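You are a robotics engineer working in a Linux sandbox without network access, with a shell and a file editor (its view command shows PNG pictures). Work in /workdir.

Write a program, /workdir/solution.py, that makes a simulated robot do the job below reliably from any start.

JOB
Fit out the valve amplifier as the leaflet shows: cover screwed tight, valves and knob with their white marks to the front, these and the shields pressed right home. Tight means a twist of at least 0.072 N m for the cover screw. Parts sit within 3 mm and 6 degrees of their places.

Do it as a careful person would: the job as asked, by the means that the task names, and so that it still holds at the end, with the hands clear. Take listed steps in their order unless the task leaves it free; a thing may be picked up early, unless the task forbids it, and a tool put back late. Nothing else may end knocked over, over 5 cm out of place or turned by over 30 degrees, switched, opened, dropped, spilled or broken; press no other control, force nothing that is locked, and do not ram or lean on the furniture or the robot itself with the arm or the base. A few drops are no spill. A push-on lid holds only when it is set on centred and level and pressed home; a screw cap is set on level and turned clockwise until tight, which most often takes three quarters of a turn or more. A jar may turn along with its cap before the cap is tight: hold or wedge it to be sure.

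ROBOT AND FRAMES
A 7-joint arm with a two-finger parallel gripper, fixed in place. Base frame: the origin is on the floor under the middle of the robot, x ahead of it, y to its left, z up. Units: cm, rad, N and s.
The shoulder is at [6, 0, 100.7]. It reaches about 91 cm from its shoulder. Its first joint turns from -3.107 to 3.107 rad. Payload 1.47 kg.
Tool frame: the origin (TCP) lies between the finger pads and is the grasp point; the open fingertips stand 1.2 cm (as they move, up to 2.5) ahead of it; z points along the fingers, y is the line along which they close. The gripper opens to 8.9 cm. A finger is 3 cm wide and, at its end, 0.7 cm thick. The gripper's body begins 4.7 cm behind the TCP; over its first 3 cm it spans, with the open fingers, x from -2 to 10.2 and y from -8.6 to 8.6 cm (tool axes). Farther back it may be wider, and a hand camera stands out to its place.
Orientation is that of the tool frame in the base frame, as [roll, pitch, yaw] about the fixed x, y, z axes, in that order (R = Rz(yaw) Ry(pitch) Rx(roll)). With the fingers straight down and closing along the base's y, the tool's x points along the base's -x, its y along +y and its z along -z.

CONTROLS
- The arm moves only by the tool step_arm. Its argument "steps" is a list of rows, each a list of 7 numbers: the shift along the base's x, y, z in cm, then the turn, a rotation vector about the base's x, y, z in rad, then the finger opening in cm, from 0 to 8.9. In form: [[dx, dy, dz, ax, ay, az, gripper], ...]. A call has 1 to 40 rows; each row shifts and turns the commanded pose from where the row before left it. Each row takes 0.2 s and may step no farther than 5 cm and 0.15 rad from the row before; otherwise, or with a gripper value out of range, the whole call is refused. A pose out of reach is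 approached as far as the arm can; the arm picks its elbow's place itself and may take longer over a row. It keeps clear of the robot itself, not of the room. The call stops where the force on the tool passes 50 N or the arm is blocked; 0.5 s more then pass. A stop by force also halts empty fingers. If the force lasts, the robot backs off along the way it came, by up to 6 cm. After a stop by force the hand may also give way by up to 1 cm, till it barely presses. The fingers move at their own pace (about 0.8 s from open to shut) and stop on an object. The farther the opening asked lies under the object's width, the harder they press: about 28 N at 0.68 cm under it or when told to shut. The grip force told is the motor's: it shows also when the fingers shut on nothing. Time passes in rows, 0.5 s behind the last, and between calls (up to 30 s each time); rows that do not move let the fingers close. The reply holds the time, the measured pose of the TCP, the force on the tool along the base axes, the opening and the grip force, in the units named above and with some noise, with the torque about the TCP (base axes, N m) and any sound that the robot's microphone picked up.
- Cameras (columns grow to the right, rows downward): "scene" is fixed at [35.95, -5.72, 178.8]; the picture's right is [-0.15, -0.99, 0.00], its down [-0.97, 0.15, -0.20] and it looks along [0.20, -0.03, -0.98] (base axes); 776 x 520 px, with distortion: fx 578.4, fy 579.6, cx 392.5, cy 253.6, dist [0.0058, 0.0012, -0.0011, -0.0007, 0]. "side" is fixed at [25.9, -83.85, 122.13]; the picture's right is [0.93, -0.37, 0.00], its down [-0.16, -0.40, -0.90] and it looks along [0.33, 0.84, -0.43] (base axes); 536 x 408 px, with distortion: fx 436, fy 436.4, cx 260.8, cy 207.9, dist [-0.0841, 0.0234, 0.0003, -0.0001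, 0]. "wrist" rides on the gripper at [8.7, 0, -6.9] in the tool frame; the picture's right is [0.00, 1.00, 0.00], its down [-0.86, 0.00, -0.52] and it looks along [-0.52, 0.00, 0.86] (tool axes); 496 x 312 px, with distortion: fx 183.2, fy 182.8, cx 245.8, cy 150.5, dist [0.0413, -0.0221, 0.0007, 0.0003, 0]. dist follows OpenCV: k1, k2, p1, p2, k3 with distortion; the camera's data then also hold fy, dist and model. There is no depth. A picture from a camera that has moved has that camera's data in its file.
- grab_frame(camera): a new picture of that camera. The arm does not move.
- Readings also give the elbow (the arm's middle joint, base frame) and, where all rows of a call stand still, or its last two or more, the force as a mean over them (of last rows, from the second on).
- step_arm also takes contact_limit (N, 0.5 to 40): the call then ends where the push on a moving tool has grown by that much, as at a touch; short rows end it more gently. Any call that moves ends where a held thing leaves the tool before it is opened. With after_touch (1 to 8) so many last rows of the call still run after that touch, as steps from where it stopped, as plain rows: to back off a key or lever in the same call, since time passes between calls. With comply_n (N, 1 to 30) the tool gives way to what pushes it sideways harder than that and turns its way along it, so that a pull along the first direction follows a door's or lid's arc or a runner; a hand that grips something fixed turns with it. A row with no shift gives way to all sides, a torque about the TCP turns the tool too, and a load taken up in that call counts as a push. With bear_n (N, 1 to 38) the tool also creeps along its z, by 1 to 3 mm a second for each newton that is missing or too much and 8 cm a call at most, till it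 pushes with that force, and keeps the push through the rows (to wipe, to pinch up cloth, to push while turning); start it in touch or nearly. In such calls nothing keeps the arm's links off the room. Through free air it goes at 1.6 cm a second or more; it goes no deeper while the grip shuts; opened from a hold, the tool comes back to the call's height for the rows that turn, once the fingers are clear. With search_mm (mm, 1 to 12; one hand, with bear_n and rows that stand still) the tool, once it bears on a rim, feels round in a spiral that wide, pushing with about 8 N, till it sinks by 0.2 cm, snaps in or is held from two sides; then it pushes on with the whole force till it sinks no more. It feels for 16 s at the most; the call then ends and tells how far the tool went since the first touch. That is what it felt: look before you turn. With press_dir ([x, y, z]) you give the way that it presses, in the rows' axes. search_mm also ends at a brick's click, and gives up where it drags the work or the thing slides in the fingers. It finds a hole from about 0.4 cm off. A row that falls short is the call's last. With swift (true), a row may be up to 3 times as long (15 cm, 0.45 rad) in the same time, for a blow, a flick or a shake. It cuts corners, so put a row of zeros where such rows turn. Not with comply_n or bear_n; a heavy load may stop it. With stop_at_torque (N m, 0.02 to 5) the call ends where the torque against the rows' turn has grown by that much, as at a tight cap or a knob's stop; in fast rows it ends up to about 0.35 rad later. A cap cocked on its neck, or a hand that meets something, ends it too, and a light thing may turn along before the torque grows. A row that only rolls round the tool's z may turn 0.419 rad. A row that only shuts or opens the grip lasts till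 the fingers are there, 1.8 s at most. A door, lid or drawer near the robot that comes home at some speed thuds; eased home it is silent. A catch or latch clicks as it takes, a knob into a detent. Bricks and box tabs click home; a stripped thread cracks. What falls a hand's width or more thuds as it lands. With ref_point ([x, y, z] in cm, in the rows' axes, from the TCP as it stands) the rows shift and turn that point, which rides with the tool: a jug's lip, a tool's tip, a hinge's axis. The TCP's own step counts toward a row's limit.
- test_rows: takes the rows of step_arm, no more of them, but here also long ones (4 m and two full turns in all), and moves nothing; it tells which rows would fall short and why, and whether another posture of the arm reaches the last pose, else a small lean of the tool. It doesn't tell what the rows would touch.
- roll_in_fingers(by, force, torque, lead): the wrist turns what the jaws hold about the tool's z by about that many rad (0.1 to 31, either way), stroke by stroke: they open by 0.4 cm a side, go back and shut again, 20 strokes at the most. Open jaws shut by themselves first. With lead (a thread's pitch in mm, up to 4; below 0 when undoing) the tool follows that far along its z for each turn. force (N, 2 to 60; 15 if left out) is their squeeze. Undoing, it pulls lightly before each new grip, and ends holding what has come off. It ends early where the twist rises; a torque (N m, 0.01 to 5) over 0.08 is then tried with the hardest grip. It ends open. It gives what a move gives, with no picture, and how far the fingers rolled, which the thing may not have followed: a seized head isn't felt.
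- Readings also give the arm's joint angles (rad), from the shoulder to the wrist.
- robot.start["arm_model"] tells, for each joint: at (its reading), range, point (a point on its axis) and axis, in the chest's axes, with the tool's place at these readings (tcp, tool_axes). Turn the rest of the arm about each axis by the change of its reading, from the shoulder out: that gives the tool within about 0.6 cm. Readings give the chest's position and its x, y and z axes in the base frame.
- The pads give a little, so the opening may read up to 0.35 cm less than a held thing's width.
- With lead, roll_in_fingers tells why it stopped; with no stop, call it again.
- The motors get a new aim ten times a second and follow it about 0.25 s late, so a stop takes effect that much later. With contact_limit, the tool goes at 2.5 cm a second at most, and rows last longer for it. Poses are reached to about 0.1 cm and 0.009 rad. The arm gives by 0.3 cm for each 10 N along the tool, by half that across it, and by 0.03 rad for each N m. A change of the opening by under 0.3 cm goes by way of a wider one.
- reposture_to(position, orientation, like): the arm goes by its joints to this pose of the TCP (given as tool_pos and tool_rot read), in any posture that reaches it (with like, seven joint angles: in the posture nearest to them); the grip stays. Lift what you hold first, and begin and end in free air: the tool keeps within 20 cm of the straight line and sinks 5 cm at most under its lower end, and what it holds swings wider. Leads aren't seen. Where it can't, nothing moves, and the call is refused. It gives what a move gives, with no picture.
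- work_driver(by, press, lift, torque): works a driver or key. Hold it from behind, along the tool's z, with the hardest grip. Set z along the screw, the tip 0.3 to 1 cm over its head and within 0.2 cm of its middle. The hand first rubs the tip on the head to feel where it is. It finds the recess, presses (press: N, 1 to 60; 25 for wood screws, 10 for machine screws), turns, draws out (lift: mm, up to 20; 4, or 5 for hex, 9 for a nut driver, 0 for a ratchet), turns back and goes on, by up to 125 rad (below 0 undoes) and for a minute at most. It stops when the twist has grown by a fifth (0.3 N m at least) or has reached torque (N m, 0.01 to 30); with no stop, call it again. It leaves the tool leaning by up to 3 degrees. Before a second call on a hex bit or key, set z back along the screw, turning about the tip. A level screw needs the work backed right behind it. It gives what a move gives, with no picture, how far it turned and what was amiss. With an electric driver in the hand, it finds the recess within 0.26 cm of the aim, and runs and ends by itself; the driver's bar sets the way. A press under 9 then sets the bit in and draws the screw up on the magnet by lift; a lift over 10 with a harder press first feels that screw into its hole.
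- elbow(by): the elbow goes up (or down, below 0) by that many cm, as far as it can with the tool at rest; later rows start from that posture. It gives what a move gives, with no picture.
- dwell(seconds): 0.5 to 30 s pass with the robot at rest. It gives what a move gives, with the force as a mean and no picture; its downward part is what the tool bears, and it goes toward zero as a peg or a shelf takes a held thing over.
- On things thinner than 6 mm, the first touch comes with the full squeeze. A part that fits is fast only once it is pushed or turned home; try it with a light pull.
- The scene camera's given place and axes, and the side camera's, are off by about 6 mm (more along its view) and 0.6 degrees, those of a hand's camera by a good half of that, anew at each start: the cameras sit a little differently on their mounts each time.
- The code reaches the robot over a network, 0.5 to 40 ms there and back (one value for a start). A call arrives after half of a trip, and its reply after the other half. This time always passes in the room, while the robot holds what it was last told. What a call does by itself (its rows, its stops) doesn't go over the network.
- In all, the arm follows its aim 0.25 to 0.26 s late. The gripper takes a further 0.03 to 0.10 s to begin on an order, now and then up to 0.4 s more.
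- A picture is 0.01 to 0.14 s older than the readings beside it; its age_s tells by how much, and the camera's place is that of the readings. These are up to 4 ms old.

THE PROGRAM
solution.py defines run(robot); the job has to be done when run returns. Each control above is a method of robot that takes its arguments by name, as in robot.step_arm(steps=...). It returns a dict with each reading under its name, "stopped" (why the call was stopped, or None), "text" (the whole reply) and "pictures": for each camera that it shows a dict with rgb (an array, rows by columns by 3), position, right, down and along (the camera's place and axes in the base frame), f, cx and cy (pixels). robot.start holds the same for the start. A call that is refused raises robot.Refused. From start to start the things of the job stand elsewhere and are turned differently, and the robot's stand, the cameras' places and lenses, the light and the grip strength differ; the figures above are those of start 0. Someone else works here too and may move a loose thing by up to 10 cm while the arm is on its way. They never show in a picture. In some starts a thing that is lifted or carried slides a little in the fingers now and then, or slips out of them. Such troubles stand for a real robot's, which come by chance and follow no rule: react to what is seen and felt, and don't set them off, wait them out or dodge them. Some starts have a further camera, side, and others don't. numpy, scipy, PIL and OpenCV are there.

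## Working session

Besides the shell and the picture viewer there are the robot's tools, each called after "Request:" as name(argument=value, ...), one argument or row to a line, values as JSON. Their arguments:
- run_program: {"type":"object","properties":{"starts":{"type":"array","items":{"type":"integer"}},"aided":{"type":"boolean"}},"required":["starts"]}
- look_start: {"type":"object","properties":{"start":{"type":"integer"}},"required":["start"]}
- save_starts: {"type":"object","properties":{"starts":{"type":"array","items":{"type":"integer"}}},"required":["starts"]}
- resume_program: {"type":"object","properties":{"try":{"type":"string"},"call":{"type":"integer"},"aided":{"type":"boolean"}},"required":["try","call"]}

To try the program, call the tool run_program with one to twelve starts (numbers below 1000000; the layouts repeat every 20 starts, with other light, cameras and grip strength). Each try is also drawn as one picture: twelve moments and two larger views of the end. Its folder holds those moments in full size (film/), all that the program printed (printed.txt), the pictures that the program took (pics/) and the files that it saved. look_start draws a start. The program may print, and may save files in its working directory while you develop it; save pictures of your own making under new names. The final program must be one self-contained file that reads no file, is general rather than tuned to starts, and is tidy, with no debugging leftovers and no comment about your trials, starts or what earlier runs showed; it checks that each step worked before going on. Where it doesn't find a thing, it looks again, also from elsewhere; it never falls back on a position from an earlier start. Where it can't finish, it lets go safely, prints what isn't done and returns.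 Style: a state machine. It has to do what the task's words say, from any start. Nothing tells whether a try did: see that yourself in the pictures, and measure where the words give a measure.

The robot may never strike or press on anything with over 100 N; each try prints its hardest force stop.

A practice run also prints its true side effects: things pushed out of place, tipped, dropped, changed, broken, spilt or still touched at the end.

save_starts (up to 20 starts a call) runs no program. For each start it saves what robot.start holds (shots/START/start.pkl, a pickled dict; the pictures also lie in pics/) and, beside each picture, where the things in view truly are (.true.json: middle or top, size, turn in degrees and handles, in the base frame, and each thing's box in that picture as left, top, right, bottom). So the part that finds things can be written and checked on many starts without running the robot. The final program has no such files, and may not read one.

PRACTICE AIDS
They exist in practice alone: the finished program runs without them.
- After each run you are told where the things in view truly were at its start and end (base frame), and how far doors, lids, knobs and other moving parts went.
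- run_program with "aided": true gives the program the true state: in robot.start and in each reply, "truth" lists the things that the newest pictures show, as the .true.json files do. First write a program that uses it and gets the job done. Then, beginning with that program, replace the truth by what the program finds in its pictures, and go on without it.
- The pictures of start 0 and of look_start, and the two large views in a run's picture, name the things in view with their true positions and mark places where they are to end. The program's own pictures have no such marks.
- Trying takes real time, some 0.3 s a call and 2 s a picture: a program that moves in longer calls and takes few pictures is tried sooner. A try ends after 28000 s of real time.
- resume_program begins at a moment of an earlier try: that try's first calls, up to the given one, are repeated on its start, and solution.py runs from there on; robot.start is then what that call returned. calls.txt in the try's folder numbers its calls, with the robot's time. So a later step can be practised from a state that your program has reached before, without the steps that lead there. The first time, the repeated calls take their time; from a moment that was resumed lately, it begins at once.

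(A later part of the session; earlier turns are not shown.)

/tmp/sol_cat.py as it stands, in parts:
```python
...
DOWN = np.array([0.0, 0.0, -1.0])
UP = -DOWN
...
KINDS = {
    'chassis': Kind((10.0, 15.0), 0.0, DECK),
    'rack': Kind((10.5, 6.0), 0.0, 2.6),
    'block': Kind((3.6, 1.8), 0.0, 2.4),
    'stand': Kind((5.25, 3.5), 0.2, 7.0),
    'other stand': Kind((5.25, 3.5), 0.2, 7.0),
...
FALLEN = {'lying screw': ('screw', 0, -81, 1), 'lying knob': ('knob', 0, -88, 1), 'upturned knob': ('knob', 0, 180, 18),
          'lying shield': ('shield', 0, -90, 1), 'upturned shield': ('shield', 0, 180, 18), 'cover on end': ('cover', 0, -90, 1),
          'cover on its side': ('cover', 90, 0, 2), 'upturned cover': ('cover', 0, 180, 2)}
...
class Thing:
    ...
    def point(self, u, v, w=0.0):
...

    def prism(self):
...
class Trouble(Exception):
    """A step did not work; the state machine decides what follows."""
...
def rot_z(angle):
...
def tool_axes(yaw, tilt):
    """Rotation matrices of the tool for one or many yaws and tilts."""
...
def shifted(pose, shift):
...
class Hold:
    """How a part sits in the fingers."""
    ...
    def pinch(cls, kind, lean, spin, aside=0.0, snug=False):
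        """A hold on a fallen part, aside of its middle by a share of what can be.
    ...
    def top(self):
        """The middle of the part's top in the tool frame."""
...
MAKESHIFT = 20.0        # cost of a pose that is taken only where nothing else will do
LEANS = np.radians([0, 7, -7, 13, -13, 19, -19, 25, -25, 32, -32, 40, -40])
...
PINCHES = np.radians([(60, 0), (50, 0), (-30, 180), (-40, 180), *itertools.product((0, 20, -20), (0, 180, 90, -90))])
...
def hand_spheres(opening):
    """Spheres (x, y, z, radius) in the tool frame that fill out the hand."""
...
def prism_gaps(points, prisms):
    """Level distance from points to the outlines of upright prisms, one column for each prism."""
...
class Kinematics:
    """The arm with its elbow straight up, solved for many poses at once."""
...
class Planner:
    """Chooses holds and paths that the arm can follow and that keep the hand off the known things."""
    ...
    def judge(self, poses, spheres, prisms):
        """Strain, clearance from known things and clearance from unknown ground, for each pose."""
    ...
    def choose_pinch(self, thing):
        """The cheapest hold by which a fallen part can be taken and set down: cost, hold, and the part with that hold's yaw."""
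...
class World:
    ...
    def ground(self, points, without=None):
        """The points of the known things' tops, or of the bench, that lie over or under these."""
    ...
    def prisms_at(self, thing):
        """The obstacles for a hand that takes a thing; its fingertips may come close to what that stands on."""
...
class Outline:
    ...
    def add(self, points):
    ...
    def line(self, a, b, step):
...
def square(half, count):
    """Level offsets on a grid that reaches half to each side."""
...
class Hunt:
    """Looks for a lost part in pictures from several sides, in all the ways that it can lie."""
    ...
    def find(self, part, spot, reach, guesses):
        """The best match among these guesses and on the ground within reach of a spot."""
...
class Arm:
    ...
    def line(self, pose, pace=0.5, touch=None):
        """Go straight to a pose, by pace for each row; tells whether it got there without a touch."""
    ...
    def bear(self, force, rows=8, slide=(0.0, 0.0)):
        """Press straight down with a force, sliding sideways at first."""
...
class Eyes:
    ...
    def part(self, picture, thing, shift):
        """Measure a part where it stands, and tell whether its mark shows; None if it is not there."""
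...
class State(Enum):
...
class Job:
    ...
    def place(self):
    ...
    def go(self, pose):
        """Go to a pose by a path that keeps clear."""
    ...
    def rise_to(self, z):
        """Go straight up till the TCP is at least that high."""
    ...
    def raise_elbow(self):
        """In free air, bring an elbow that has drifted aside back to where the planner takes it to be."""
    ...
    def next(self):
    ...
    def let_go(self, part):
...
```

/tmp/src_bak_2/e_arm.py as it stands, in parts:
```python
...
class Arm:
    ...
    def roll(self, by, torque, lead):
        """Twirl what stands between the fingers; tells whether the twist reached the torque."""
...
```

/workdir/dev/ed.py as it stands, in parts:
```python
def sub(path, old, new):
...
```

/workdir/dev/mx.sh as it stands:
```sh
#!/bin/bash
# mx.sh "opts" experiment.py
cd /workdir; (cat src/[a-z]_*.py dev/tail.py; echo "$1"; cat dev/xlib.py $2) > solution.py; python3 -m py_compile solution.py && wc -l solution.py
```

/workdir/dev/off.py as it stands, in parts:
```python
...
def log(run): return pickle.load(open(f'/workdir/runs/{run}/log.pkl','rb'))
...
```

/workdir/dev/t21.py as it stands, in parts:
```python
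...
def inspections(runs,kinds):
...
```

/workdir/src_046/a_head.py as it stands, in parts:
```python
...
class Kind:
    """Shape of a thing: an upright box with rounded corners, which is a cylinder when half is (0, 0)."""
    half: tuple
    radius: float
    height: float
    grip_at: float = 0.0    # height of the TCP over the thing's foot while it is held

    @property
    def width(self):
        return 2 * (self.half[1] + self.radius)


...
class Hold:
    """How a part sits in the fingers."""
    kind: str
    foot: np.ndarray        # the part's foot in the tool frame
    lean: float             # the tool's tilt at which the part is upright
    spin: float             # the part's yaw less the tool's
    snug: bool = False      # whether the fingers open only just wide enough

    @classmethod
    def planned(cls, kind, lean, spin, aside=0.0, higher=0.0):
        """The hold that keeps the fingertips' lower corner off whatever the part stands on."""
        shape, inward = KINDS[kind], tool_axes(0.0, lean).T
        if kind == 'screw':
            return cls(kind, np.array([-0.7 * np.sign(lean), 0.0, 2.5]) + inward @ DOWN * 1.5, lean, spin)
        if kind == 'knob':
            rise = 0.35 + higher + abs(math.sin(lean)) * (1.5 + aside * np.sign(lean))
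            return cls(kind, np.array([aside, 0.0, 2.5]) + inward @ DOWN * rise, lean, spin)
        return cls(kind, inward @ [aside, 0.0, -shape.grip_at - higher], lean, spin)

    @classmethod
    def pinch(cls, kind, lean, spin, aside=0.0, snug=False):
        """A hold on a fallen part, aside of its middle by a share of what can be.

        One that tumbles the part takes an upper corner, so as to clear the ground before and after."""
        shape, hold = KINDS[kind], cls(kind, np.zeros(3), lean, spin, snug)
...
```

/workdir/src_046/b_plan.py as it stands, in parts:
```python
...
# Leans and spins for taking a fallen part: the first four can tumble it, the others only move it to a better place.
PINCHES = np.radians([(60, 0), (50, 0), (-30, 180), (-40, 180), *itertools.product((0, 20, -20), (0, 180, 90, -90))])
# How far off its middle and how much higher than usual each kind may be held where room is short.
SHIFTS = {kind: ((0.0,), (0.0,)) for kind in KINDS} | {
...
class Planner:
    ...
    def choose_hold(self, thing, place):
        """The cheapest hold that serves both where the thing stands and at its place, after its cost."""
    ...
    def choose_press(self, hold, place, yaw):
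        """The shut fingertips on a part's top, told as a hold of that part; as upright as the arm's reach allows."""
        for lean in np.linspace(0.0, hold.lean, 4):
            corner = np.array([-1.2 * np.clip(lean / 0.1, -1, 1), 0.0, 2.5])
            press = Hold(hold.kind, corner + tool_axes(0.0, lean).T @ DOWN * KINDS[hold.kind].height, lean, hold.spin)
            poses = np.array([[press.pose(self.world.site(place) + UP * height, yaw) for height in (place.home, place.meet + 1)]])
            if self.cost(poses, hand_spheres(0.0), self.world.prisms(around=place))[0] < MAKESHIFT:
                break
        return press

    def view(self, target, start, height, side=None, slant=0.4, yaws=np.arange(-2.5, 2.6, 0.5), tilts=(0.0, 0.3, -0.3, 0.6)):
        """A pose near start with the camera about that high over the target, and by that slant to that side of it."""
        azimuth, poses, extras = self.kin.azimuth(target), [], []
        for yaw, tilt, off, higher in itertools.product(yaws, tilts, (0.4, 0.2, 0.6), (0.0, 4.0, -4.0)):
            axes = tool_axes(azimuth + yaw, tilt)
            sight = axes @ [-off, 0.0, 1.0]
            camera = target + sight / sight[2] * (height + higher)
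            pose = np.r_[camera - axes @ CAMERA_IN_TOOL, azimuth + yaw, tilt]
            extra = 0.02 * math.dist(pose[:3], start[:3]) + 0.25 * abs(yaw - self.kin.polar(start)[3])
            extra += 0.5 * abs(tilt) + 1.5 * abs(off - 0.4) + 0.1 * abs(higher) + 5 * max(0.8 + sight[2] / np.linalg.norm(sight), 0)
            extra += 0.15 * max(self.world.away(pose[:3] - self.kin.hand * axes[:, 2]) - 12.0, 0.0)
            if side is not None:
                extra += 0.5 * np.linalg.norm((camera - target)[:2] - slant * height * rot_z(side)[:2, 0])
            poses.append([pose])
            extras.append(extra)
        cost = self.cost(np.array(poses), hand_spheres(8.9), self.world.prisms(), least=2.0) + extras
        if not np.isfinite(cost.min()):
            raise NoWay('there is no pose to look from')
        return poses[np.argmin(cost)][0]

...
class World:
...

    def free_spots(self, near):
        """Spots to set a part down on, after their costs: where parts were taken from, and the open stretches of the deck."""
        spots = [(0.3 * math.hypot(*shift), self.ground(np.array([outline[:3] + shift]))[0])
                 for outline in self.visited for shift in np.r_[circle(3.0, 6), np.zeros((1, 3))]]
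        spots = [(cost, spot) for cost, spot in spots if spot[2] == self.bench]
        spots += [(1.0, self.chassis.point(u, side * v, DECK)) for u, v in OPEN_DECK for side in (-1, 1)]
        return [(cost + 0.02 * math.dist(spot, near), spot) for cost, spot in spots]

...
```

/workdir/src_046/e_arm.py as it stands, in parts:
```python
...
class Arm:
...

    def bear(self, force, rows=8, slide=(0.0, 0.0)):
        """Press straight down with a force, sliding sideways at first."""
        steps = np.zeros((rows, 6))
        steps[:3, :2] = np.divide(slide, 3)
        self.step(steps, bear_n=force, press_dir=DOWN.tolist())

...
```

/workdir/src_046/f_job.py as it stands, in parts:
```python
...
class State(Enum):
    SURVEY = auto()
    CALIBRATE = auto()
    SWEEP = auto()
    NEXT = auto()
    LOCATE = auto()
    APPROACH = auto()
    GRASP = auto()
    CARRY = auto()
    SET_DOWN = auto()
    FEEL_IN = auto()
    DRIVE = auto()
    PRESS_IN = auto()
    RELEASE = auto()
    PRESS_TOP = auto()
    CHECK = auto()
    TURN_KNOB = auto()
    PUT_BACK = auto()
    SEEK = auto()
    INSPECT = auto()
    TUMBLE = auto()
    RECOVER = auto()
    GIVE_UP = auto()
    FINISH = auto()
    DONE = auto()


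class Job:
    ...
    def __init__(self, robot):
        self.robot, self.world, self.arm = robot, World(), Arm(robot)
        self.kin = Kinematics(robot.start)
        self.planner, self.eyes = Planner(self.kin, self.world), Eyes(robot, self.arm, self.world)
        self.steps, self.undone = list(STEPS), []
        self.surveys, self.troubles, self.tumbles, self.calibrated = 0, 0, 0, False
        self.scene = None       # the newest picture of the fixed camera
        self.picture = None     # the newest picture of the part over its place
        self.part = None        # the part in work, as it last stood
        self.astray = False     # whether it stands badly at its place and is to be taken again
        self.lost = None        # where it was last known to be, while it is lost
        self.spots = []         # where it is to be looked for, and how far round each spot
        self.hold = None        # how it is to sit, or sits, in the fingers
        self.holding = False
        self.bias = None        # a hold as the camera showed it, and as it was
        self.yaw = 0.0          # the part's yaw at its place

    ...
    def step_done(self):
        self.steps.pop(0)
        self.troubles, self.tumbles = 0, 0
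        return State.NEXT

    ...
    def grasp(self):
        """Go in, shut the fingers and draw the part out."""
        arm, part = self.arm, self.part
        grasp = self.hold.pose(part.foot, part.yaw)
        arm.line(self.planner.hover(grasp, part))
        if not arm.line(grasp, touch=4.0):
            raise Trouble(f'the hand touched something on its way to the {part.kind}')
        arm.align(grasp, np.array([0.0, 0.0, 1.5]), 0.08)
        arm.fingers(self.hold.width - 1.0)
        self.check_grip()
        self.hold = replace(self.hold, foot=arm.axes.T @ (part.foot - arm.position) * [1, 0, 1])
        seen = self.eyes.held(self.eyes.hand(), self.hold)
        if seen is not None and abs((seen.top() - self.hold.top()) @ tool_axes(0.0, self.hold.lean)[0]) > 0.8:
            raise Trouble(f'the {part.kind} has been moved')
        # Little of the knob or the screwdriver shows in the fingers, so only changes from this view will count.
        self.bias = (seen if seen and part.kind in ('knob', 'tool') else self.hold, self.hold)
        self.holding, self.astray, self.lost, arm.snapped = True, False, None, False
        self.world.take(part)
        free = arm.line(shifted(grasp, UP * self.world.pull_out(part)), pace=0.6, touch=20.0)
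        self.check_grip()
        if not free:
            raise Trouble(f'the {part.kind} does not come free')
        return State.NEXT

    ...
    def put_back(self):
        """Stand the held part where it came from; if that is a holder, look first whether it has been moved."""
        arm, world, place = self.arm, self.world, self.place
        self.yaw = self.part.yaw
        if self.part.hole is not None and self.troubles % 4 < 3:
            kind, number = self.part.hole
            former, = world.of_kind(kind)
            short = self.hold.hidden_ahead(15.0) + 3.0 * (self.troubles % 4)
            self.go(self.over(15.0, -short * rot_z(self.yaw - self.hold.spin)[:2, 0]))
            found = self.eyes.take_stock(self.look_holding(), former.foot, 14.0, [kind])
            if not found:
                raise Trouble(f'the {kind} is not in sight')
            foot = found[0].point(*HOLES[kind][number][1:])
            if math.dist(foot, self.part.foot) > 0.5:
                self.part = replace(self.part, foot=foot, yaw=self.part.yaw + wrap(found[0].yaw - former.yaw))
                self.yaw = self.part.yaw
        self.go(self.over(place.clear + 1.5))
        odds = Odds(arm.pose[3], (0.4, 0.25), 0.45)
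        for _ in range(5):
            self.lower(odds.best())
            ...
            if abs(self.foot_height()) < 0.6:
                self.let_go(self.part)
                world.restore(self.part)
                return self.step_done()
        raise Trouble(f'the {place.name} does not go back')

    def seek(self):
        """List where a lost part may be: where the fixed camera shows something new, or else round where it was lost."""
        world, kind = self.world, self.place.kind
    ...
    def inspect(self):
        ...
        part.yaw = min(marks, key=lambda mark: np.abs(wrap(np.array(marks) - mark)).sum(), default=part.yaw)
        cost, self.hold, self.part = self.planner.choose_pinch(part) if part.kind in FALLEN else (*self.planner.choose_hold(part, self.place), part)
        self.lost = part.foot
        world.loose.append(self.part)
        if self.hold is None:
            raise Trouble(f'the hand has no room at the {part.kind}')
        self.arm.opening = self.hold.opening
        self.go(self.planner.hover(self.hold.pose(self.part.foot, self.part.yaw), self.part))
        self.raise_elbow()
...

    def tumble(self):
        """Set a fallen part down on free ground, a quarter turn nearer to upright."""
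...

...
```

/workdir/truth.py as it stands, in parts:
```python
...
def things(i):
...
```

```bash
cd /workdir; cat dev/t14.py | head -30; python3 dev/t25.py 047_start3:screw 2>&1 | tail -3; cat dev/t25.py; ls -la v/near.png
```

```text
exec(open('dev/off.py').read())
import time
for i in range(6): KINDS[f'x{i}']=Kind((0,0),1.0,1.0)
cases=pickle.load(open('dev/cases.pkl','rb'))
def kinds_of(part): return [part]+[k for k in FALLEN if FALLEN[k][0]==part]
def ground(w,pts,prisms):
    inside=prism_gaps(pts,prisms)<0
    return np.maximum(np.where(inside,prisms[:,6],0).max(1),w.bench)
def centre(t): return t.foot+UP*KINDS[t.kind].height/2
def draw(P,t,im,c,h,size,col):
    own=np.array(Outline(t.kind,(P.place-t.foot)@rot_z(t.yaw)).strokes)[:,1]
    for p in P.project(t.foot+own@rot_z(t.yaw).T): cv2.circle(im,tuple(np.round((p-P.project(c)+h)*size/2/h).astype(int)),1,col,-1)
def pics(c,tag):
    R=[restore(e) for e in c[tag]]; w=R[0][0]; w.loose=[t for t in w.loose if t.kind!=f"x{c['case']}"]
    return w,[r[3] for r in R]
if __name__=='__main__':
  for c in cases:
    if c['kind'] not in sys.argv[1:] or not c['near']: continue
    t0=time.time(); w,Ps=pics(c,'far'); prisms=w.prisms(); H=Hunt(Ps,prisms); true=np.array(c['true']['centre'])
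    step={'cover':0.5,'shield':0.4}.get(c['kind'],0.25); G=[]
    for tile in c['lost']+square(10.5,4):
        feet=tile+square(3.5-step/2,round(7/step)); feet[:,2]=ground(w,feet,prisms)
        G+=[H.comb(k,feet,step) for k in kinds_of(c['kind'])]
    t1=time.time(); G.sort(key=lambda t:-t.score)
    G=[max((H.polish(replace(g,yaw=g.yaw+f),(step/2,step/5)) for f in (0,math.pi)),key=lambda t:t.score) for g in G[:10]]; G.sort(key=lambda t:-t.score)
    good=[i for i,g in enumerate(G) if math.dist(centre(g),true)<0.8]; bad=[g for g in G if math.dist(centre(g),true)>1.5]
    print(c['run'],c['case'],'tilt',c['true']['tilt'],'off',(true-c['lost']).round(0),'rank',good[:1],(G[good[0]].kind,round(G[good[0]].score,1)) if good else '','false',bad and (bad[0].kind,round(bad[0].score,1),(centre(bad[0])-true).round(0)),f'{t1-t0:.1f}+{time.time()-t1:.1f}s',flush=True)
047_start3 59 [50.4, -20.9, 74.0] 180 found lying screw [ 51.37 -19.77  73.33] 1.8
# t25.py RUN:kind[:nth-from-start].. : the first inspection at which the part is near the spot, for the last loss
exec(open('dev/t21.py').read().split("if __name__")[0])
rows=[]
for a in sys.argv[1:]:
    run,kind,*n0=a.split(':'); run=os.path.basename(glob.glob(f'runs/{run}')[0])
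    L=list(inspections([run],[kind])); xs=[r[7] for r in L if r[7] and r[7]['tilt']>3]; xe=xs[-1]
    r=next(r for r in L if math.dist(r[5][:2],xe['centre'][:2])<6 and r[1]>=int((n0 or [0])[0]) and (not r[7] or math.dist(r[7]['centre'],xe['centre'])<2 or r[7]['tilt']<3))
    _,n,kind,w,Ps,spot,reach,x=r; f=Hunt(Ps,w).find(kind,spot,reach,[])
    print(run,n,xe['centre'],xe['tilt'],'found',f.kind,centre(f),round(f.score,1))
    h={'cover':60,'shield':55,'knob':40,'screw':14}[kind]; ims=[]
    for P in Ps:
        im=crop(P,np.array(xe['centre']),h,250); im=np.clip(im*(100/max(np.median(im),50)),0,255).astype(np.uint8); ims.append(im)
    cv2.putText(ims[0],f'{run[-3:]}.{n}',(2,12),0,0.4,(255,255,0)); rows.append(np.hstack(ims+[0*ims[0]]*(4-len(ims))))
save('crops',np.vstack(rows))
-rw-r--r-- 1 agent agent 873855 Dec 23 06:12 v/near.png
```

View /workdir/v/near.png

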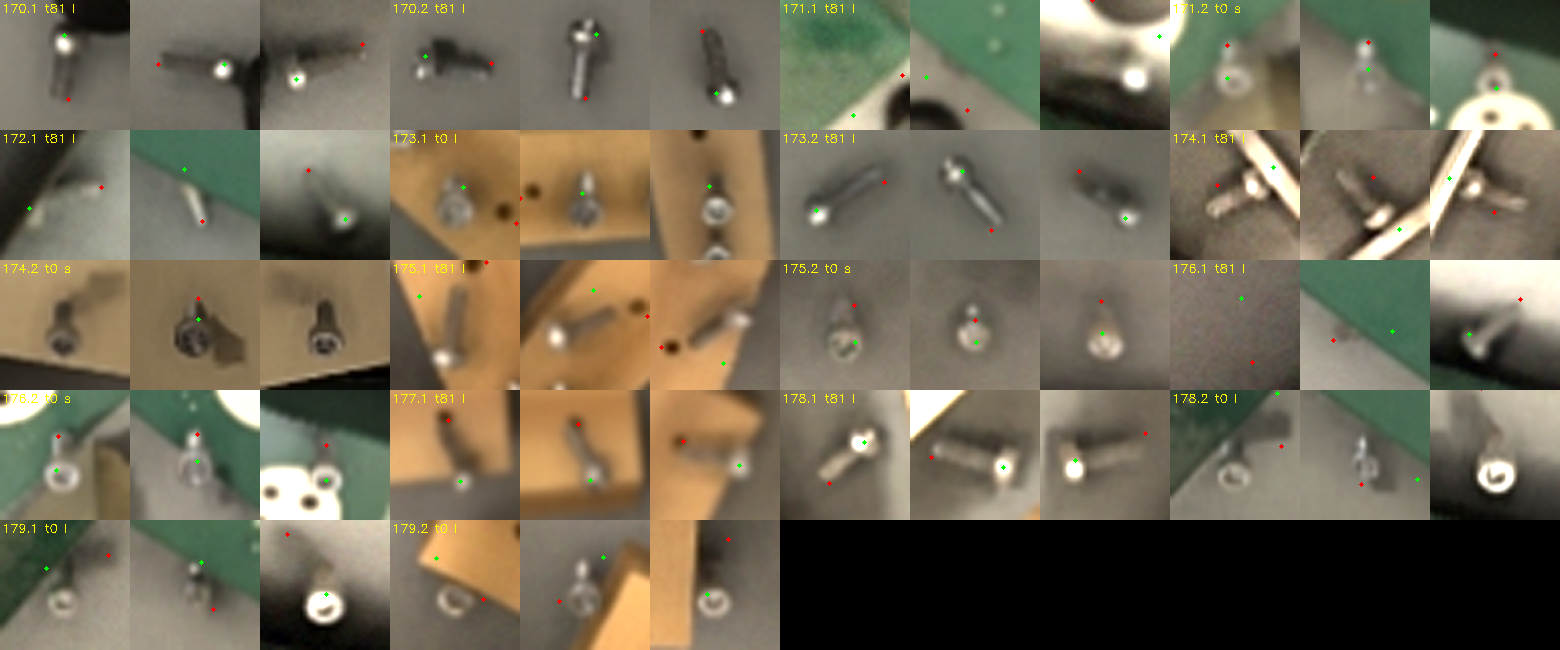

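```bash
cd /workdir; cat dev/ed.py; cat > /tmp/e.py <<'E'
exec(open('dev/ed.py').read())
sub('a', '''    @property
    def width(self):
        """How far apart''', '''    @classmethod
    def press(cls, kind, lean, spin):
        """The shut fingertips, or their lower corner, on the middle of a part's top."""
        corner = np.array([-1.2 * np.clip(lean / 0.1, -1, 1), 0.0, 2.5])
        return cls(kind, corner + tool_axes(0.0, lean).T @ DOWN * KINDS[kind].height, lean, spin)

    @property
    def width(self):
        """How far apart''')
sub('b', '''        """The shut fingertips on a part's top, told as a hold of that part; as upright as the arm's reach allows."""
        for lean in np.linspace(0.0, hold.lean, 4):
            corner = np.array([-1.2 * np.clip(lean / 0.1, -1, 1), 0.0, 2.5])
            press = Hold(hold.kind, corner + tool_axes(0.0, lean).T @ DOWN * KINDS[hold.kind].height, lean, hold.spin)
''', '''        """The shut fingertips on a part at its place, as upright as the arm's reach allows."""
        for lean in np.linspace(0.0, hold.lean, 4):
            press = Hold.press(hold.kind, lean, hold.spin)
''')
sub('b', '''    def view(self, target''', '''    def choose_drag(self, thing):
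        """The shut fingertips on a hemmed-in part, and a shift that gives it more room; along its axis, if it can roll."""
        shape, prisms, best = KINDS[thing.kind], self.world.prisms_at(thing), (-1.0, None, None)
        walls = prisms[prisms[:, 6] > thing.foot[2]]
        outline = np.array([thing.point(u, v) for u, v, _ in square(1.0, 5) * (*np.add(shape.half, 0.7 * shape.radius), 0.0)])
        holds = [Hold.press(thing.kind, *angles) for angles in itertools.product(LEANS, np.radians(np.arange(-180, 180, 30)))]
        poses = np.array([hold.pose(thing.foot, thing.yaw) for hold in holds])
        for angle, length in itertools.product(np.radians(np.arange(0, 360, 180 if 'lying' in thing.kind else 20)), (2.0, 4.0, 6.0)):
            shift = length * rot_z(thing.yaw + angle)[:, 0]
            gaps = prism_gaps(outline + np.linspace(0.0, 1.0, 7)[:, None, None] * shift, walls).min(1)
            crowding = (np.maximum(5.0 - gaps, 0.0) ** 2).sum(1)
            cost = 0.3 * (crowding[-1] - crowding[0] + length)
            if cost < best[0] and (gaps > np.minimum(gaps[0], 0.0) - 0.2).all() and self.world.bears(thing.foot + shift):
                stages = np.c_[[UP * 5.0, np.zeros(3), shift, shift + UP * 5.0], np.zeros((4, 2))]
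                costs = cost + 0.3 * self.cost(poses[:, None] + stages, hand_spheres(0.0), prisms) + 2.0 * poses[:, 4] ** 2
                best = min(best, (costs.min(), holds[np.argmin(costs)], shift), key=lambda option: option[0])
        return best[1:]

    def view(self, target''')
sub('b', '''    def free_spots(self, near):''', '''    def bears(self, foot):
        """Whether there surely is ground under a foot: a known thing's top, or the bench between known things."""
        corners = np.float32([(x, y) + rot_z(yaw)[:2, :2] @ (u * (a + r), v * (b + r)) for x, y, yaw, a, b, r, _ in
                              [*self.prisms()[:-1], *self.visited] for u, v, _ in square(0.9, 2)])
        return abs(self.ground(foot[None])[0, 2] - foot[2]) < 0.3 and cv2.pointPolygonTest(cv2.convexHull(corners), foot[:2], True) > 0

    def free_spots(self, near):''')
sub('e', '''    def bear(self, force, rows=8, slide=(0.0, 0.0)):
        """Press straight down with a force, sliding sideways at first."""
        steps = np.zeros((rows, 6))
        steps[:3, :2] = np.divide(slide, 3)
''', '''    def bear(self, force, rows=8, slide=(0.0, 0.0)):
        """Press straight down with a force, sliding sideways in all but the last four rows."""
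        steps = np.zeros((rows, 6))
        steps[:-4, :2] = np.divide(slide, rows - 4)
''')
sub('f', '''    TUMBLE = auto()
''', '''    DRAG = auto()
    TUMBLE = auto()
''')
sub('f', '''        self.spots = []         # where it is to be looked for, and how far round each spot
''', '''        self.spots = []         # where it is to be looked for, and how far round each spot
        self.cramped = False    # whether the hand has had no room at it where it lies
''')
sub('f', '''        if not arm.line(grasp, touch=4.0):
            raise''', '''        self.cramped = not arm.line(grasp, touch=4.0)
        if self.cramped:
            raise''')
sub('f', '''        self.lost = part.foot
        world.loose.append(self.part)
        if self.hold is None:
''', '''        self.lost = part.foot
        if (cost > MAKESHIFT or self.cramped) and self.planner.choose_drag(self.part)[0] is not None:
            return State.DRAG
        world.loose.append(self.part)
        if self.hold is None:
''')
sub('f', '''    def tumble(self):''', '''    def drag(self):
        """Press the shut fingertips on a part that the hand cannot take, and draw it to where there is more room."""
        arm, part, self.cramped = self.arm, self.part, False
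        self.planner.whim = 0.0
        self.hold, shift = self.planner.choose_drag(part)
        pose = self.hold.pose(part.foot, part.yaw)
        arm.opening = 0.0
        self.go(shifted(pose, UP * 5.0))
        self.raise_elbow()
        arm.line(shifted(pose, DOWN * 0.8), pace=0.3, touch=3.0)
        if arm.position[2] > pose[2] + 0.8:
            raise Trouble(f'the hand touched something on its way to the {part.kind}')
        arm.bear(5.0, rows=20, slide=shift[:2])
        return self.look_again(part.foot + shift)

    def look_again(self, spot):
        """Rise from a fallen part that has been moved to a spot, and inspect it there."""
        self.rise_to(self.world.bench + 17.0)
        self.arm.opening = 8.9
        self.lost, self.spots, self.shifts = spot, [(spot, 3.5)], self.shifts + 1
        if self.shifts % 4 == 0:
            raise Trouble(f'the {self.place.name} does not stand up')
        return State.INSPECT

    def tumble(self):''')
sub('f', '''        self.let_go(self.part)
        self.rise_to(self.world.bench + 17.0)
        self.lost, self.spots, self.tumbles = spot, [(spot, 3.5)], self.tumbles + 1
        if self.tumbles % 4 == 0:
            raise Trouble(f'the {self.place.name} does not stand up')
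        return State.INSPECT
''', '''        self.let_go(self.part)
        return self.look_again(spot)
''')
sub('f', 'self.troubles, self.tumbles, self.calibrated', 'self.troubles, self.shifts, self.calibrated')
sub('f', 'self.troubles, self.tumbles = 0, 0', 'self.troubles, self.shifts = 0, 0')
E
python3 /tmp/e.py; cat > /tmp/t2.py <<'E'
exec(open('dev/t21.py').read().split("if __name__")[0])
for run,kind,n0 in (('047_start222','knob',0),('046_start160','cover',33),('046_start172','cover',26),('046_start166','knob',79),('046_start166','shield',458),('046_start174','shield',717)):
    r=next(r for r in inspections([run],[kind]) if r[1]>=n0)
    _,n,kind,w,Ps,spot,reach,x=r; f=Hunt(Ps,w).find(kind,spot,reach,[])
    pl=Planner(Kinematics(log(run)['start']),w); t0=time.time(); h,s=pl.choose_drag(f); t1=time.time()
    print(run,f.kind,f.foot,round(math.degrees(f.yaw)),'pinch',round(pl.choose_pinch(f)[0],1),'drag',h and (round(math.degrees(h.lean)),round(math.degrees(h.spin))),s,round(t1-t0,1),'then',h and pl.choose_pinch(replace(f,foot=f.foot+s))[0])
E
python3 /tmp/t2.py
```

```text
def sub(path, old, new):
    path='/workdir/src/'+[f for f in __import__('os').listdir('/workdir/src') if f.startswith(path) and f.endswith('.py')][0]
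    s=open(path).read(); assert s.count(old)==1,(path,old,s.count(old)); open(path,'w').write(s.replace(old,new))
047_start222 lying knob [82.36 -9.26 73.01] 92 pinch inf drag (32, 150) [-0.07  2.    0.  ] 0.1 then inf
046_start160 cover on its side [ 49.21 -33.21  72.95] 65 pinch 4.3 drag (0, -180) [ 4.92 -3.44  0.  ] 0.1 then 5.622892823416759
046_start172 cover on its side [ 55.08 -32.48  72.94] -96 pinch inf drag (7, -120) [5.46 2.48 0.  ] 0.2 then 6.26012105577306
046_start166 lying knob [ 41.53 -29.92  72.94] -88 pinch inf drag None None 0.1 then None
046_start166 lying shield [ 43.4  -18.67  78.74] 132 pinch 26.5 drag None None 0.0 then None
046_start174 lying shield [ 53.57 -14.55  78.81] 134 pinch 6.8 drag None None 0.0 then None
```

```bash
cd /workdir; cat > /tmp/e.py <<'E'
exec(open('dev/ed.py').read())
s=open('src/b_plan.py').read(); a=s.index('    def choose_drag('); b=s.index('    def view(self, target')
s=s[:a]+'''    def choose_take(self, thing, place):
        """Cost and hold for a part that may have fallen over, and the part with that hold's yaw."""
        return self.choose_pinch(thing) if thing.kind in FALLEN else (*self.choose_hold(thing, place), thing)

    def choose_drag(self, thing, place):
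        """The shut fingertips on a hemmed-in part and a shift that gives it more room, or None. One that can roll goes lengthwise."""
        shape, prisms, options, best = KINDS[thing.kind], self.world.prisms_at(thing), [], (2 * MAKESHIFT, None)
        outline = np.array([thing.point(u, v) for u, v, _ in square(1.0, 5) * (*np.add(shape.half, 0.7 * shape.radius), 0.0)])
        holds = [Hold.press(thing.kind, *angles) for angles in itertools.product(LEANS, np.radians(np.arange(-180, 180, 30)))]
        poses = np.array([hold.pose(thing.foot, thing.yaw) for hold in holds])
        for angle, length in itertools.product(np.radians(np.arange(0, 360, 180 if 'lying' in thing.kind else 20)), (2, 4, 6, 8)):
            shift = length * rot_z(thing.yaw + angle)[:, 0]
            gaps = prism_gaps(outline + np.linspace(0.0, 1.0, 9)[:, None, None] * shift, prisms[prisms[:, 6] > thing.foot[2]]).min(1)
            if (gaps > np.minimum(gaps[0], 0.0) - 0.2).all() and self.world.bears(thing.foot + shift):
                crowding = (np.maximum(5.0 - gaps, 0.0) ** 2).sum(1)
                stages = np.c_[[UP * 5.0, np.zeros(3), shift, shift + UP * 5.0], np.zeros((4, 2))]
                costs = self.cost(poses[:, None] + stages, hand_spheres(0.0), prisms) + 6.0 * poses[:, 4] ** 2
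                options.append((0.3 * (costs.min() + crowding[-1] - crowding[0] + length), holds[np.argmin(costs)], shift))
        for cost, hold, shift in sorted(options, key=lambda option: option[0])[:6]:
            cost += min(self.choose_take(replace(thing, foot=thing.foot + shift), place)[0], 2 * MAKESHIFT)
            best = min(best, (cost, (hold, shift)), key=lambda option: option[0])
        return best[1]

'''+s[b:]
open('src/b_plan.py','w').write(s)
sub('f', '''        cost, self.hold, self.part = self.planner.choose_pinch(part) if part.kind in FALLEN else (*self.planner.choose_hold(part, self.place), part)
        self.lost = part.foot
        if (cost > MAKESHIFT or self.cramped) and self.planner.choose_drag(self.part)[0] is not None:
            return State.DRAG
''', '''        cost, self.hold, self.part = self.planner.choose_take(part, self.place)
        self.lost = part.foot
        if (cost > MAKESHIFT or self.cramped) and (drag := self.planner.choose_drag(self.part, self.place)):
            self.hold, self.slide = drag
            return State.DRAG
''')
sub('f', '''        self.planner.whim = 0.0
        self.hold, shift = self.planner.choose_drag(part)
''', '')
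sub('f', '''        arm.bear(5.0, rows=20, slide=shift[:2])
        return self.look_again(part.foot + shift)''', '''        arm.bear(5.0, rows=20, slide=self.slide[:2])
        return self.look_again(part.foot + self.slide)''')
sub('f', '''        self.cramped = False    # whether the hand has had no room at it where it lies
''', '''        self.cramped = False    # whether the hand has had no room at it where it lies
        self.slide = None       # how it is to be dragged from there
''')
E
python3 /tmp/e.py; sed -i 's/h,s=pl.choose_drag(f)/h,s=pl.choose_drag(f,next(p for p in PLACES if p.kind==kind)) or (None,None)/' /tmp/t2.py; python3 /tmp/t2.py
```

```text
047_start222 lying knob [82.36 -9.26 73.01] 92 pinch inf drag (32, 150) [-0.07  2.    0.  ] 0.5 then inf
046_start160 cover on its side [ 49.21 -33.21  72.95] 65 pinch 4.3 drag (0, -180) [ 4.6  -6.55  0.  ] 8.5 then 3.2128308272795696
046_start172 cover on its side [ 55.08 -32.48  72.94] -96 pinch inf drag (7, -120) [5.46 2.48 0.  ] 13.3 then 6.26012105577306
046_start166 lying knob [ 41.53 -29.92  72.94] -88 pinch inf drag (7, 30) [ 0.29 -7.99  0.  ] 4.6 then 4.019689799527023
046_start166 lying shield [ 43.4  -18.67  78.74] 132 pinch 26.5 drag (0, -90) [-2.68  2.97  0.  ] 0.6 then 10.1331506337932
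046_start174 lying shield [ 53.57 -14.55  78.81] 134 pinch 6.8 drag (-13, -90) [-1.39  1.44  0.  ] 0.2 then 6.778662380702007
```

```bash
cd /workdir; cat > /tmp/e.py <<'E'
exec(open('dev/ed.py').read())
sub('b', '''        """Whether there surely is ground under a foot: a known thing's top, or the bench between known things."""
        corners = np.float32([(x, y) + rot_z(yaw)[:2, :2] @ (u * (a + r), v * (b + r)) for x, y, yaw, a, b, r, _ in
                              [*self.prisms()[:-1], *self.visited] for u, v, _ in square(0.9, 2)])
''', '''        """Whether there surely is ground under a foot: a thing's top, or the bench between things or behind the chassis."""
        known = [*self.prisms()[:-1], *self.visited, replace(self.chassis, foot=self.chassis.point(12.0, 0.0)).prism()]
        corners = np.float32([(x, y) + rot_z(yaw)[:2, :2] @ (u * (a + r), v * (b + r))
                              for x, y, yaw, a, b, r, _ in known for u, v, _ in square(0.9, 2)])
''')
E
python3 /tmp/e.py; python3 /tmp/t2.py | head -1; cat dev/rs.py; grep -n "inspect knob" runs/047_start222/trace.txt | head -2; sed -n 160,168p runs/047_start222/calls.txt | cut -c1-100
```

```text
047_start222 lying knob [82.36 -9.26 73.01] 92 pinch inf drag (32, 150) [-0.07  2.    0.  ] 0.5 then inf
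# rs.py RUN CALL "opts" [experiment.py] : dev build that resumes with the job's state as it was at that picture
import sys, pickle, base64, glob, zlib
run, call, opts = sys.argv[1], int(sys.argv[2]), sys.argv[3]
D = pickle.load(open(f'/workdir/runs/{run}/log.pkl', 'rb'))
e = max((e for e in D['log'] if e['n'] <= call), key=lambda e: e['n'])
e = {k: v for k, v in e.items() if k not in ('pic', 'truth', 'reply')}
e['first'] = next(x['pic'] for x in D['log'] if x['cam'] == 'scene')
st = dict(D['start']); st.pop('truth', None); st['pictures'] = {c: {k: v for k, v in p.items() if k != 'rgb'} for c, p in st['pictures'].items()}
print(e['n'], e['state'], e['step'])
src = ''.join(open(p).read() for p in sorted(glob.glob('/workdir/src/[a-z]_*.py'))) + open('/workdir/dev/tail.py').read()
src += f"RESUME = {base64.b64encode(zlib.compress(pickle.dumps((st, e))))!r}\n{opts}\n"
if len(sys.argv) > 4: src += open('/workdir/dev/xlib.py').read() + open(sys.argv[4]).read()
compile(src, 'solution.py', 'exec'); open('/workdir/solution.py', 'w').write(src)
133:#165 t=300.2 inspect knob
139:#177 t=323.8 inspect knob
160 293.8 s step_arm
161 294.9 s step_arm
162 298.3 s step_arm
163 299.2 s reposture_to
164 300.2 s reposture_to
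165 300.3 s grab_frame
166 304.9 s step_arm
167 304.9 s grab_frame
168 309.7 s step_arm
```

```bash
cd /workdir; cat > /tmp/t3.py <<'E'
exec(open('dev/t21.py').read().split("if __name__")[0])
run,kind='047_start222','knob'
r=next(r for r in inspections([run],[kind]))
_,n,kind,w,Ps,spot,reach,x=r; f=Hunt(Ps,w).find(kind,spot,reach,[])
pl=Planner(Kinematics(log(run)['start']),w)
for d in (2,4,6,8):
    g=replace(f,foot=f.foot+(0,d,0)); pr=w.prisms_at(g); print(d,w.bears(g.foot),pl.choose_pinch(g)[0])
    for lean,spin in PINCHES:
        h=Hold.pinch(f.kind,lean,spin,0,True); p=h.pose(g.foot,g.yaw)
        st,gap,unk,_=pl.judge(np.array([shifted(p,UP*z) for z in (0,3,8)]),hand_spheres(h.opening),pr)
        if st.max()<1.5: print('  ',round(math.degrees(lean)),round(math.degrees(spin)),'strain',st,'gap',gap,unk)
E
python3 /tmp/t3.py
```

```text
2 True inf
   20 90 strain [0.16 0.01 0.  ] gap [-1.11  0.76  1.85] [1.01 2.25 4.31]
4 True inf
   20 90 strain [0.2  0.05 0.  ] gap [-0.98  0.75  3.76] [0.08 1.32 3.39]
6 True inf
   20 90 strain [0.22 0.07 0.  ] gap [-0.99  0.75  5.63] [-0.91  0.33  2.4 ]
8 True inf
   20 90 strain [0.23 0.08 0.  ] gap [-0.96  0.76  5.63] [-1.84 -0.6   1.46]
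```

```bash
cd /workdir; python3 - <<'E'
exec(open('dev/ed.py').read())
sub('b','*itertools.product((0, 20, -20), (0, 180, 90, -90))])','\n                      *itertools.product((0, 13, -13, 22, -22), (0, 180, 90, -90))])')
s=open('src/b_plan.py').read().replace('(-40, 180), \n','(-40, 180),\n'); open('src/b_plan.py','w').write(s)
E
python3 /tmp/t2.py; python3 dev/rs.py 047_start222 165 "ONLY=('knob',); FIRST='SEEK'"
```

```text
047_start222 lying knob [82.36 -9.26 73.01] 92 pinch inf drag (32, 150) [-0.15  4.    0.  ] 0.9 then 30.486595479547827
046_start160 cover on its side [ 49.21 -33.21  72.95] 65 pinch 4.3 drag (0, -180) [ 4.6  -6.55  0.  ] 8.4 then 3.2128308272795696
046_start172 cover on its side [ 55.08 -32.48  72.94] -96 pinch 33.0 drag (7, -120) [5.46 2.48 0.  ] 12.9 then 6.23911478239212
046_start166 lying knob [ 41.53 -29.92  72.94] -88 pinch inf drag (7, 30) [ 0.29 -7.99  0.  ] 5.0 then 4.019689799527023
046_start166 lying shield [ 43.4  -18.67  78.74] 132 pinch 8.9 drag (0, -90) [-2.68  2.97  0.  ] 1.1 then 10.1331506337932
046_start174 lying shield [ 53.57 -14.55  78.81] 134 pinch 6.3 drag (-13, -90) [-1.39  1.44  0.  ] 0.2 then 7.020825686797217
165 seek ('fit', 'knob')
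```

Request:
resume_program(
  try="047_start222",
  call=165,
  aided=true,
)

```text
start 222: the program ran to its end; ended at 420 s after 60 calls; force stops 0; side effects: none; picture: runs/048_start222/film.png
truly, at the start (base frame, cm): amplifier chassis middle [63.8, 7.0, 78.5], turned -90.0 degrees; transformer cover middle [65.7, -20.1, 75.6], turned -88.0 degrees; volume knob middle [82.0, -7.8, 73.9], turned -10.0 degrees; rectifier valve middle [67.1, 27.9, 79.5], turned -137.0 degrees; driver valve middle [54.2, 33.4, 78.6], turned 163.0 degrees; driver valve middle [59.1, 26.9, 78.6], turned -122.0 degrees; power valve middle [62.1, 34.5, 80.4], turned 148.0 degrees; power valve middle [70.0, 35.6, 80.4], turned -157.0 degrees; valve shield middle [56.0, -14.8, 77.1], turned 48.0 degrees; valve shield middle [54.3, -25.4, 77.1], turned -154.0 degrees; electric cross screwdriver middle [83.5, -17.8, 88.9], turned -86.0 degrees; cover screw block middle [74.9, -20.8, 74.2], turned -90.0 degrees; way bar (green end pushed in: it drives in; red: o middle [83.0, -17.8, 83.8], slid to 0.5 (shut -0.5, open 0.5); blue screwdriver block middle [83.6, -17.8, 76.5], turned -86.0 degrees
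truly, at the end (base frame, cm): amplifier chassis middle [63.8, 7.0, 78.5], turned -90.0 degrees; transformer cover middle [70.4, 7.0, 81.4], turned -90.0 degrees; cover screw middle [70.4, 3.1, 83.4], turned -102.0 degrees; volume knob middle [57.2, 7.0, 79.9], turned -89.0 degrees; rectifier valve middle [67.1, 27.9, 79.5], turned -137.0 degrees; driver valve middle [54.2, 33.4, 78.6], turned 163.0 degrees; driver valve middle [59.1, 26.9, 78.6], turned -122.0 degrees; power valve middle [62.1, 34.5, 80.4], turned 148.0 degrees; power valve middle [70.0, 35.6, 80.4], turned -157.0 degrees; valve shield middle [56.0, -14.8, 77.1], turned 48.0 degrees; valve shield middle [54.3, -25.4, 77.1], turned -154.0 degrees
truly, parts that move: way bar (green end pushed in: it drives in; red: o slides from -5 (shut) to 5 (open) mm: 5 at the start, 5 to 5 on the way, 5 at the end; electric cross screwdriver shaft turns from 0 (shut) to 360 (open) degrees: -4572.5 at the start, -4572.5 to -4572.5 on the way, -4572.5 at the end
The amplifier is fitted out.
```

```bash
cd /workdir; grep -vE '^      #[0-9]+ foot' runs/048_start222/trace.txt | cut -c1-200 | head -50; dev/mx.sh "ONLY=('cover','knob','rectifier','driver','shield'); DROP=('cover','knob','shield'); TILTED={}; PEEK=False" dev/x13.py
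```

```text
#165 t=300.3 seek knob
  SEEK lost [77.86 -3.84 87.86] spots [array([82.61, -9.76, 73.01]), array([77.86, -3.84, 73.01]), array([ 78.99, -10.13,  73.01])] true [[82.3, -9.3, 74.3]]
#167 t=301.3 inspect knob
  INSPECT spot [82.61 -9.76 73.01] 4.199999999999999 -> lying knob [82.36 -9.26 73.01] yaw 90 s=12.8 err [0.06 0.04 0.06] tilt 86 yaw 179.0 cpu 3.1
#175 t=320.1 drag knob
      #179 step_arm {'contact_limit': 3.0} t=338.3 p=[82.25, -9.11, 78.5] F=[-0.6, -0.3, 0.5] gap=0.0 gf=16.2 ['stopped in row 20: the force on the tool changed by as much as was asked; the commanded 
#181 t=345.3 inspect knob
  INSPECT spot [82.33 -5.26 73.01] 3.5 -> knob [82.18 -8.31 73.01] yaw 61 s=13.2 err [-0.02 -0.01  0.01] tilt 0 yaw 151.0 cpu 1.8
   hold [0.7  0.   3.37] lean 13.0 spin 100.0
#191 t=374.9 grasp knob
   hold [ 0.76 -0.    3.4 ] lean 13.0 spin 100.0
#196 t=381.9 carry knob
   hold [ 0.75 -0.    3.43] lean 13.0 spin 99.5
   in hand knob [57.17  7.09 82.37] s=0.00 err [-0.03 -0.01 -0.03] yaw -1.0 tilt 0
   fit chassis [63.85  6.99 73.01] s=0.79 err [ 0.05 -0.01  0.01] yaw -0.3 tilt 0
#198 t=387.3 press_in knob
#218 t=410.7 release knob
#220 t=412.8 check knob
   RESULT knob [57.19  7.03 79.01] s=0.00 err [-0.01  0.03  0.01] yaw -1.2 tilt 0
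#221 t=412.8 finish 
The amplifier is fitted out.
2496 solution.py
```

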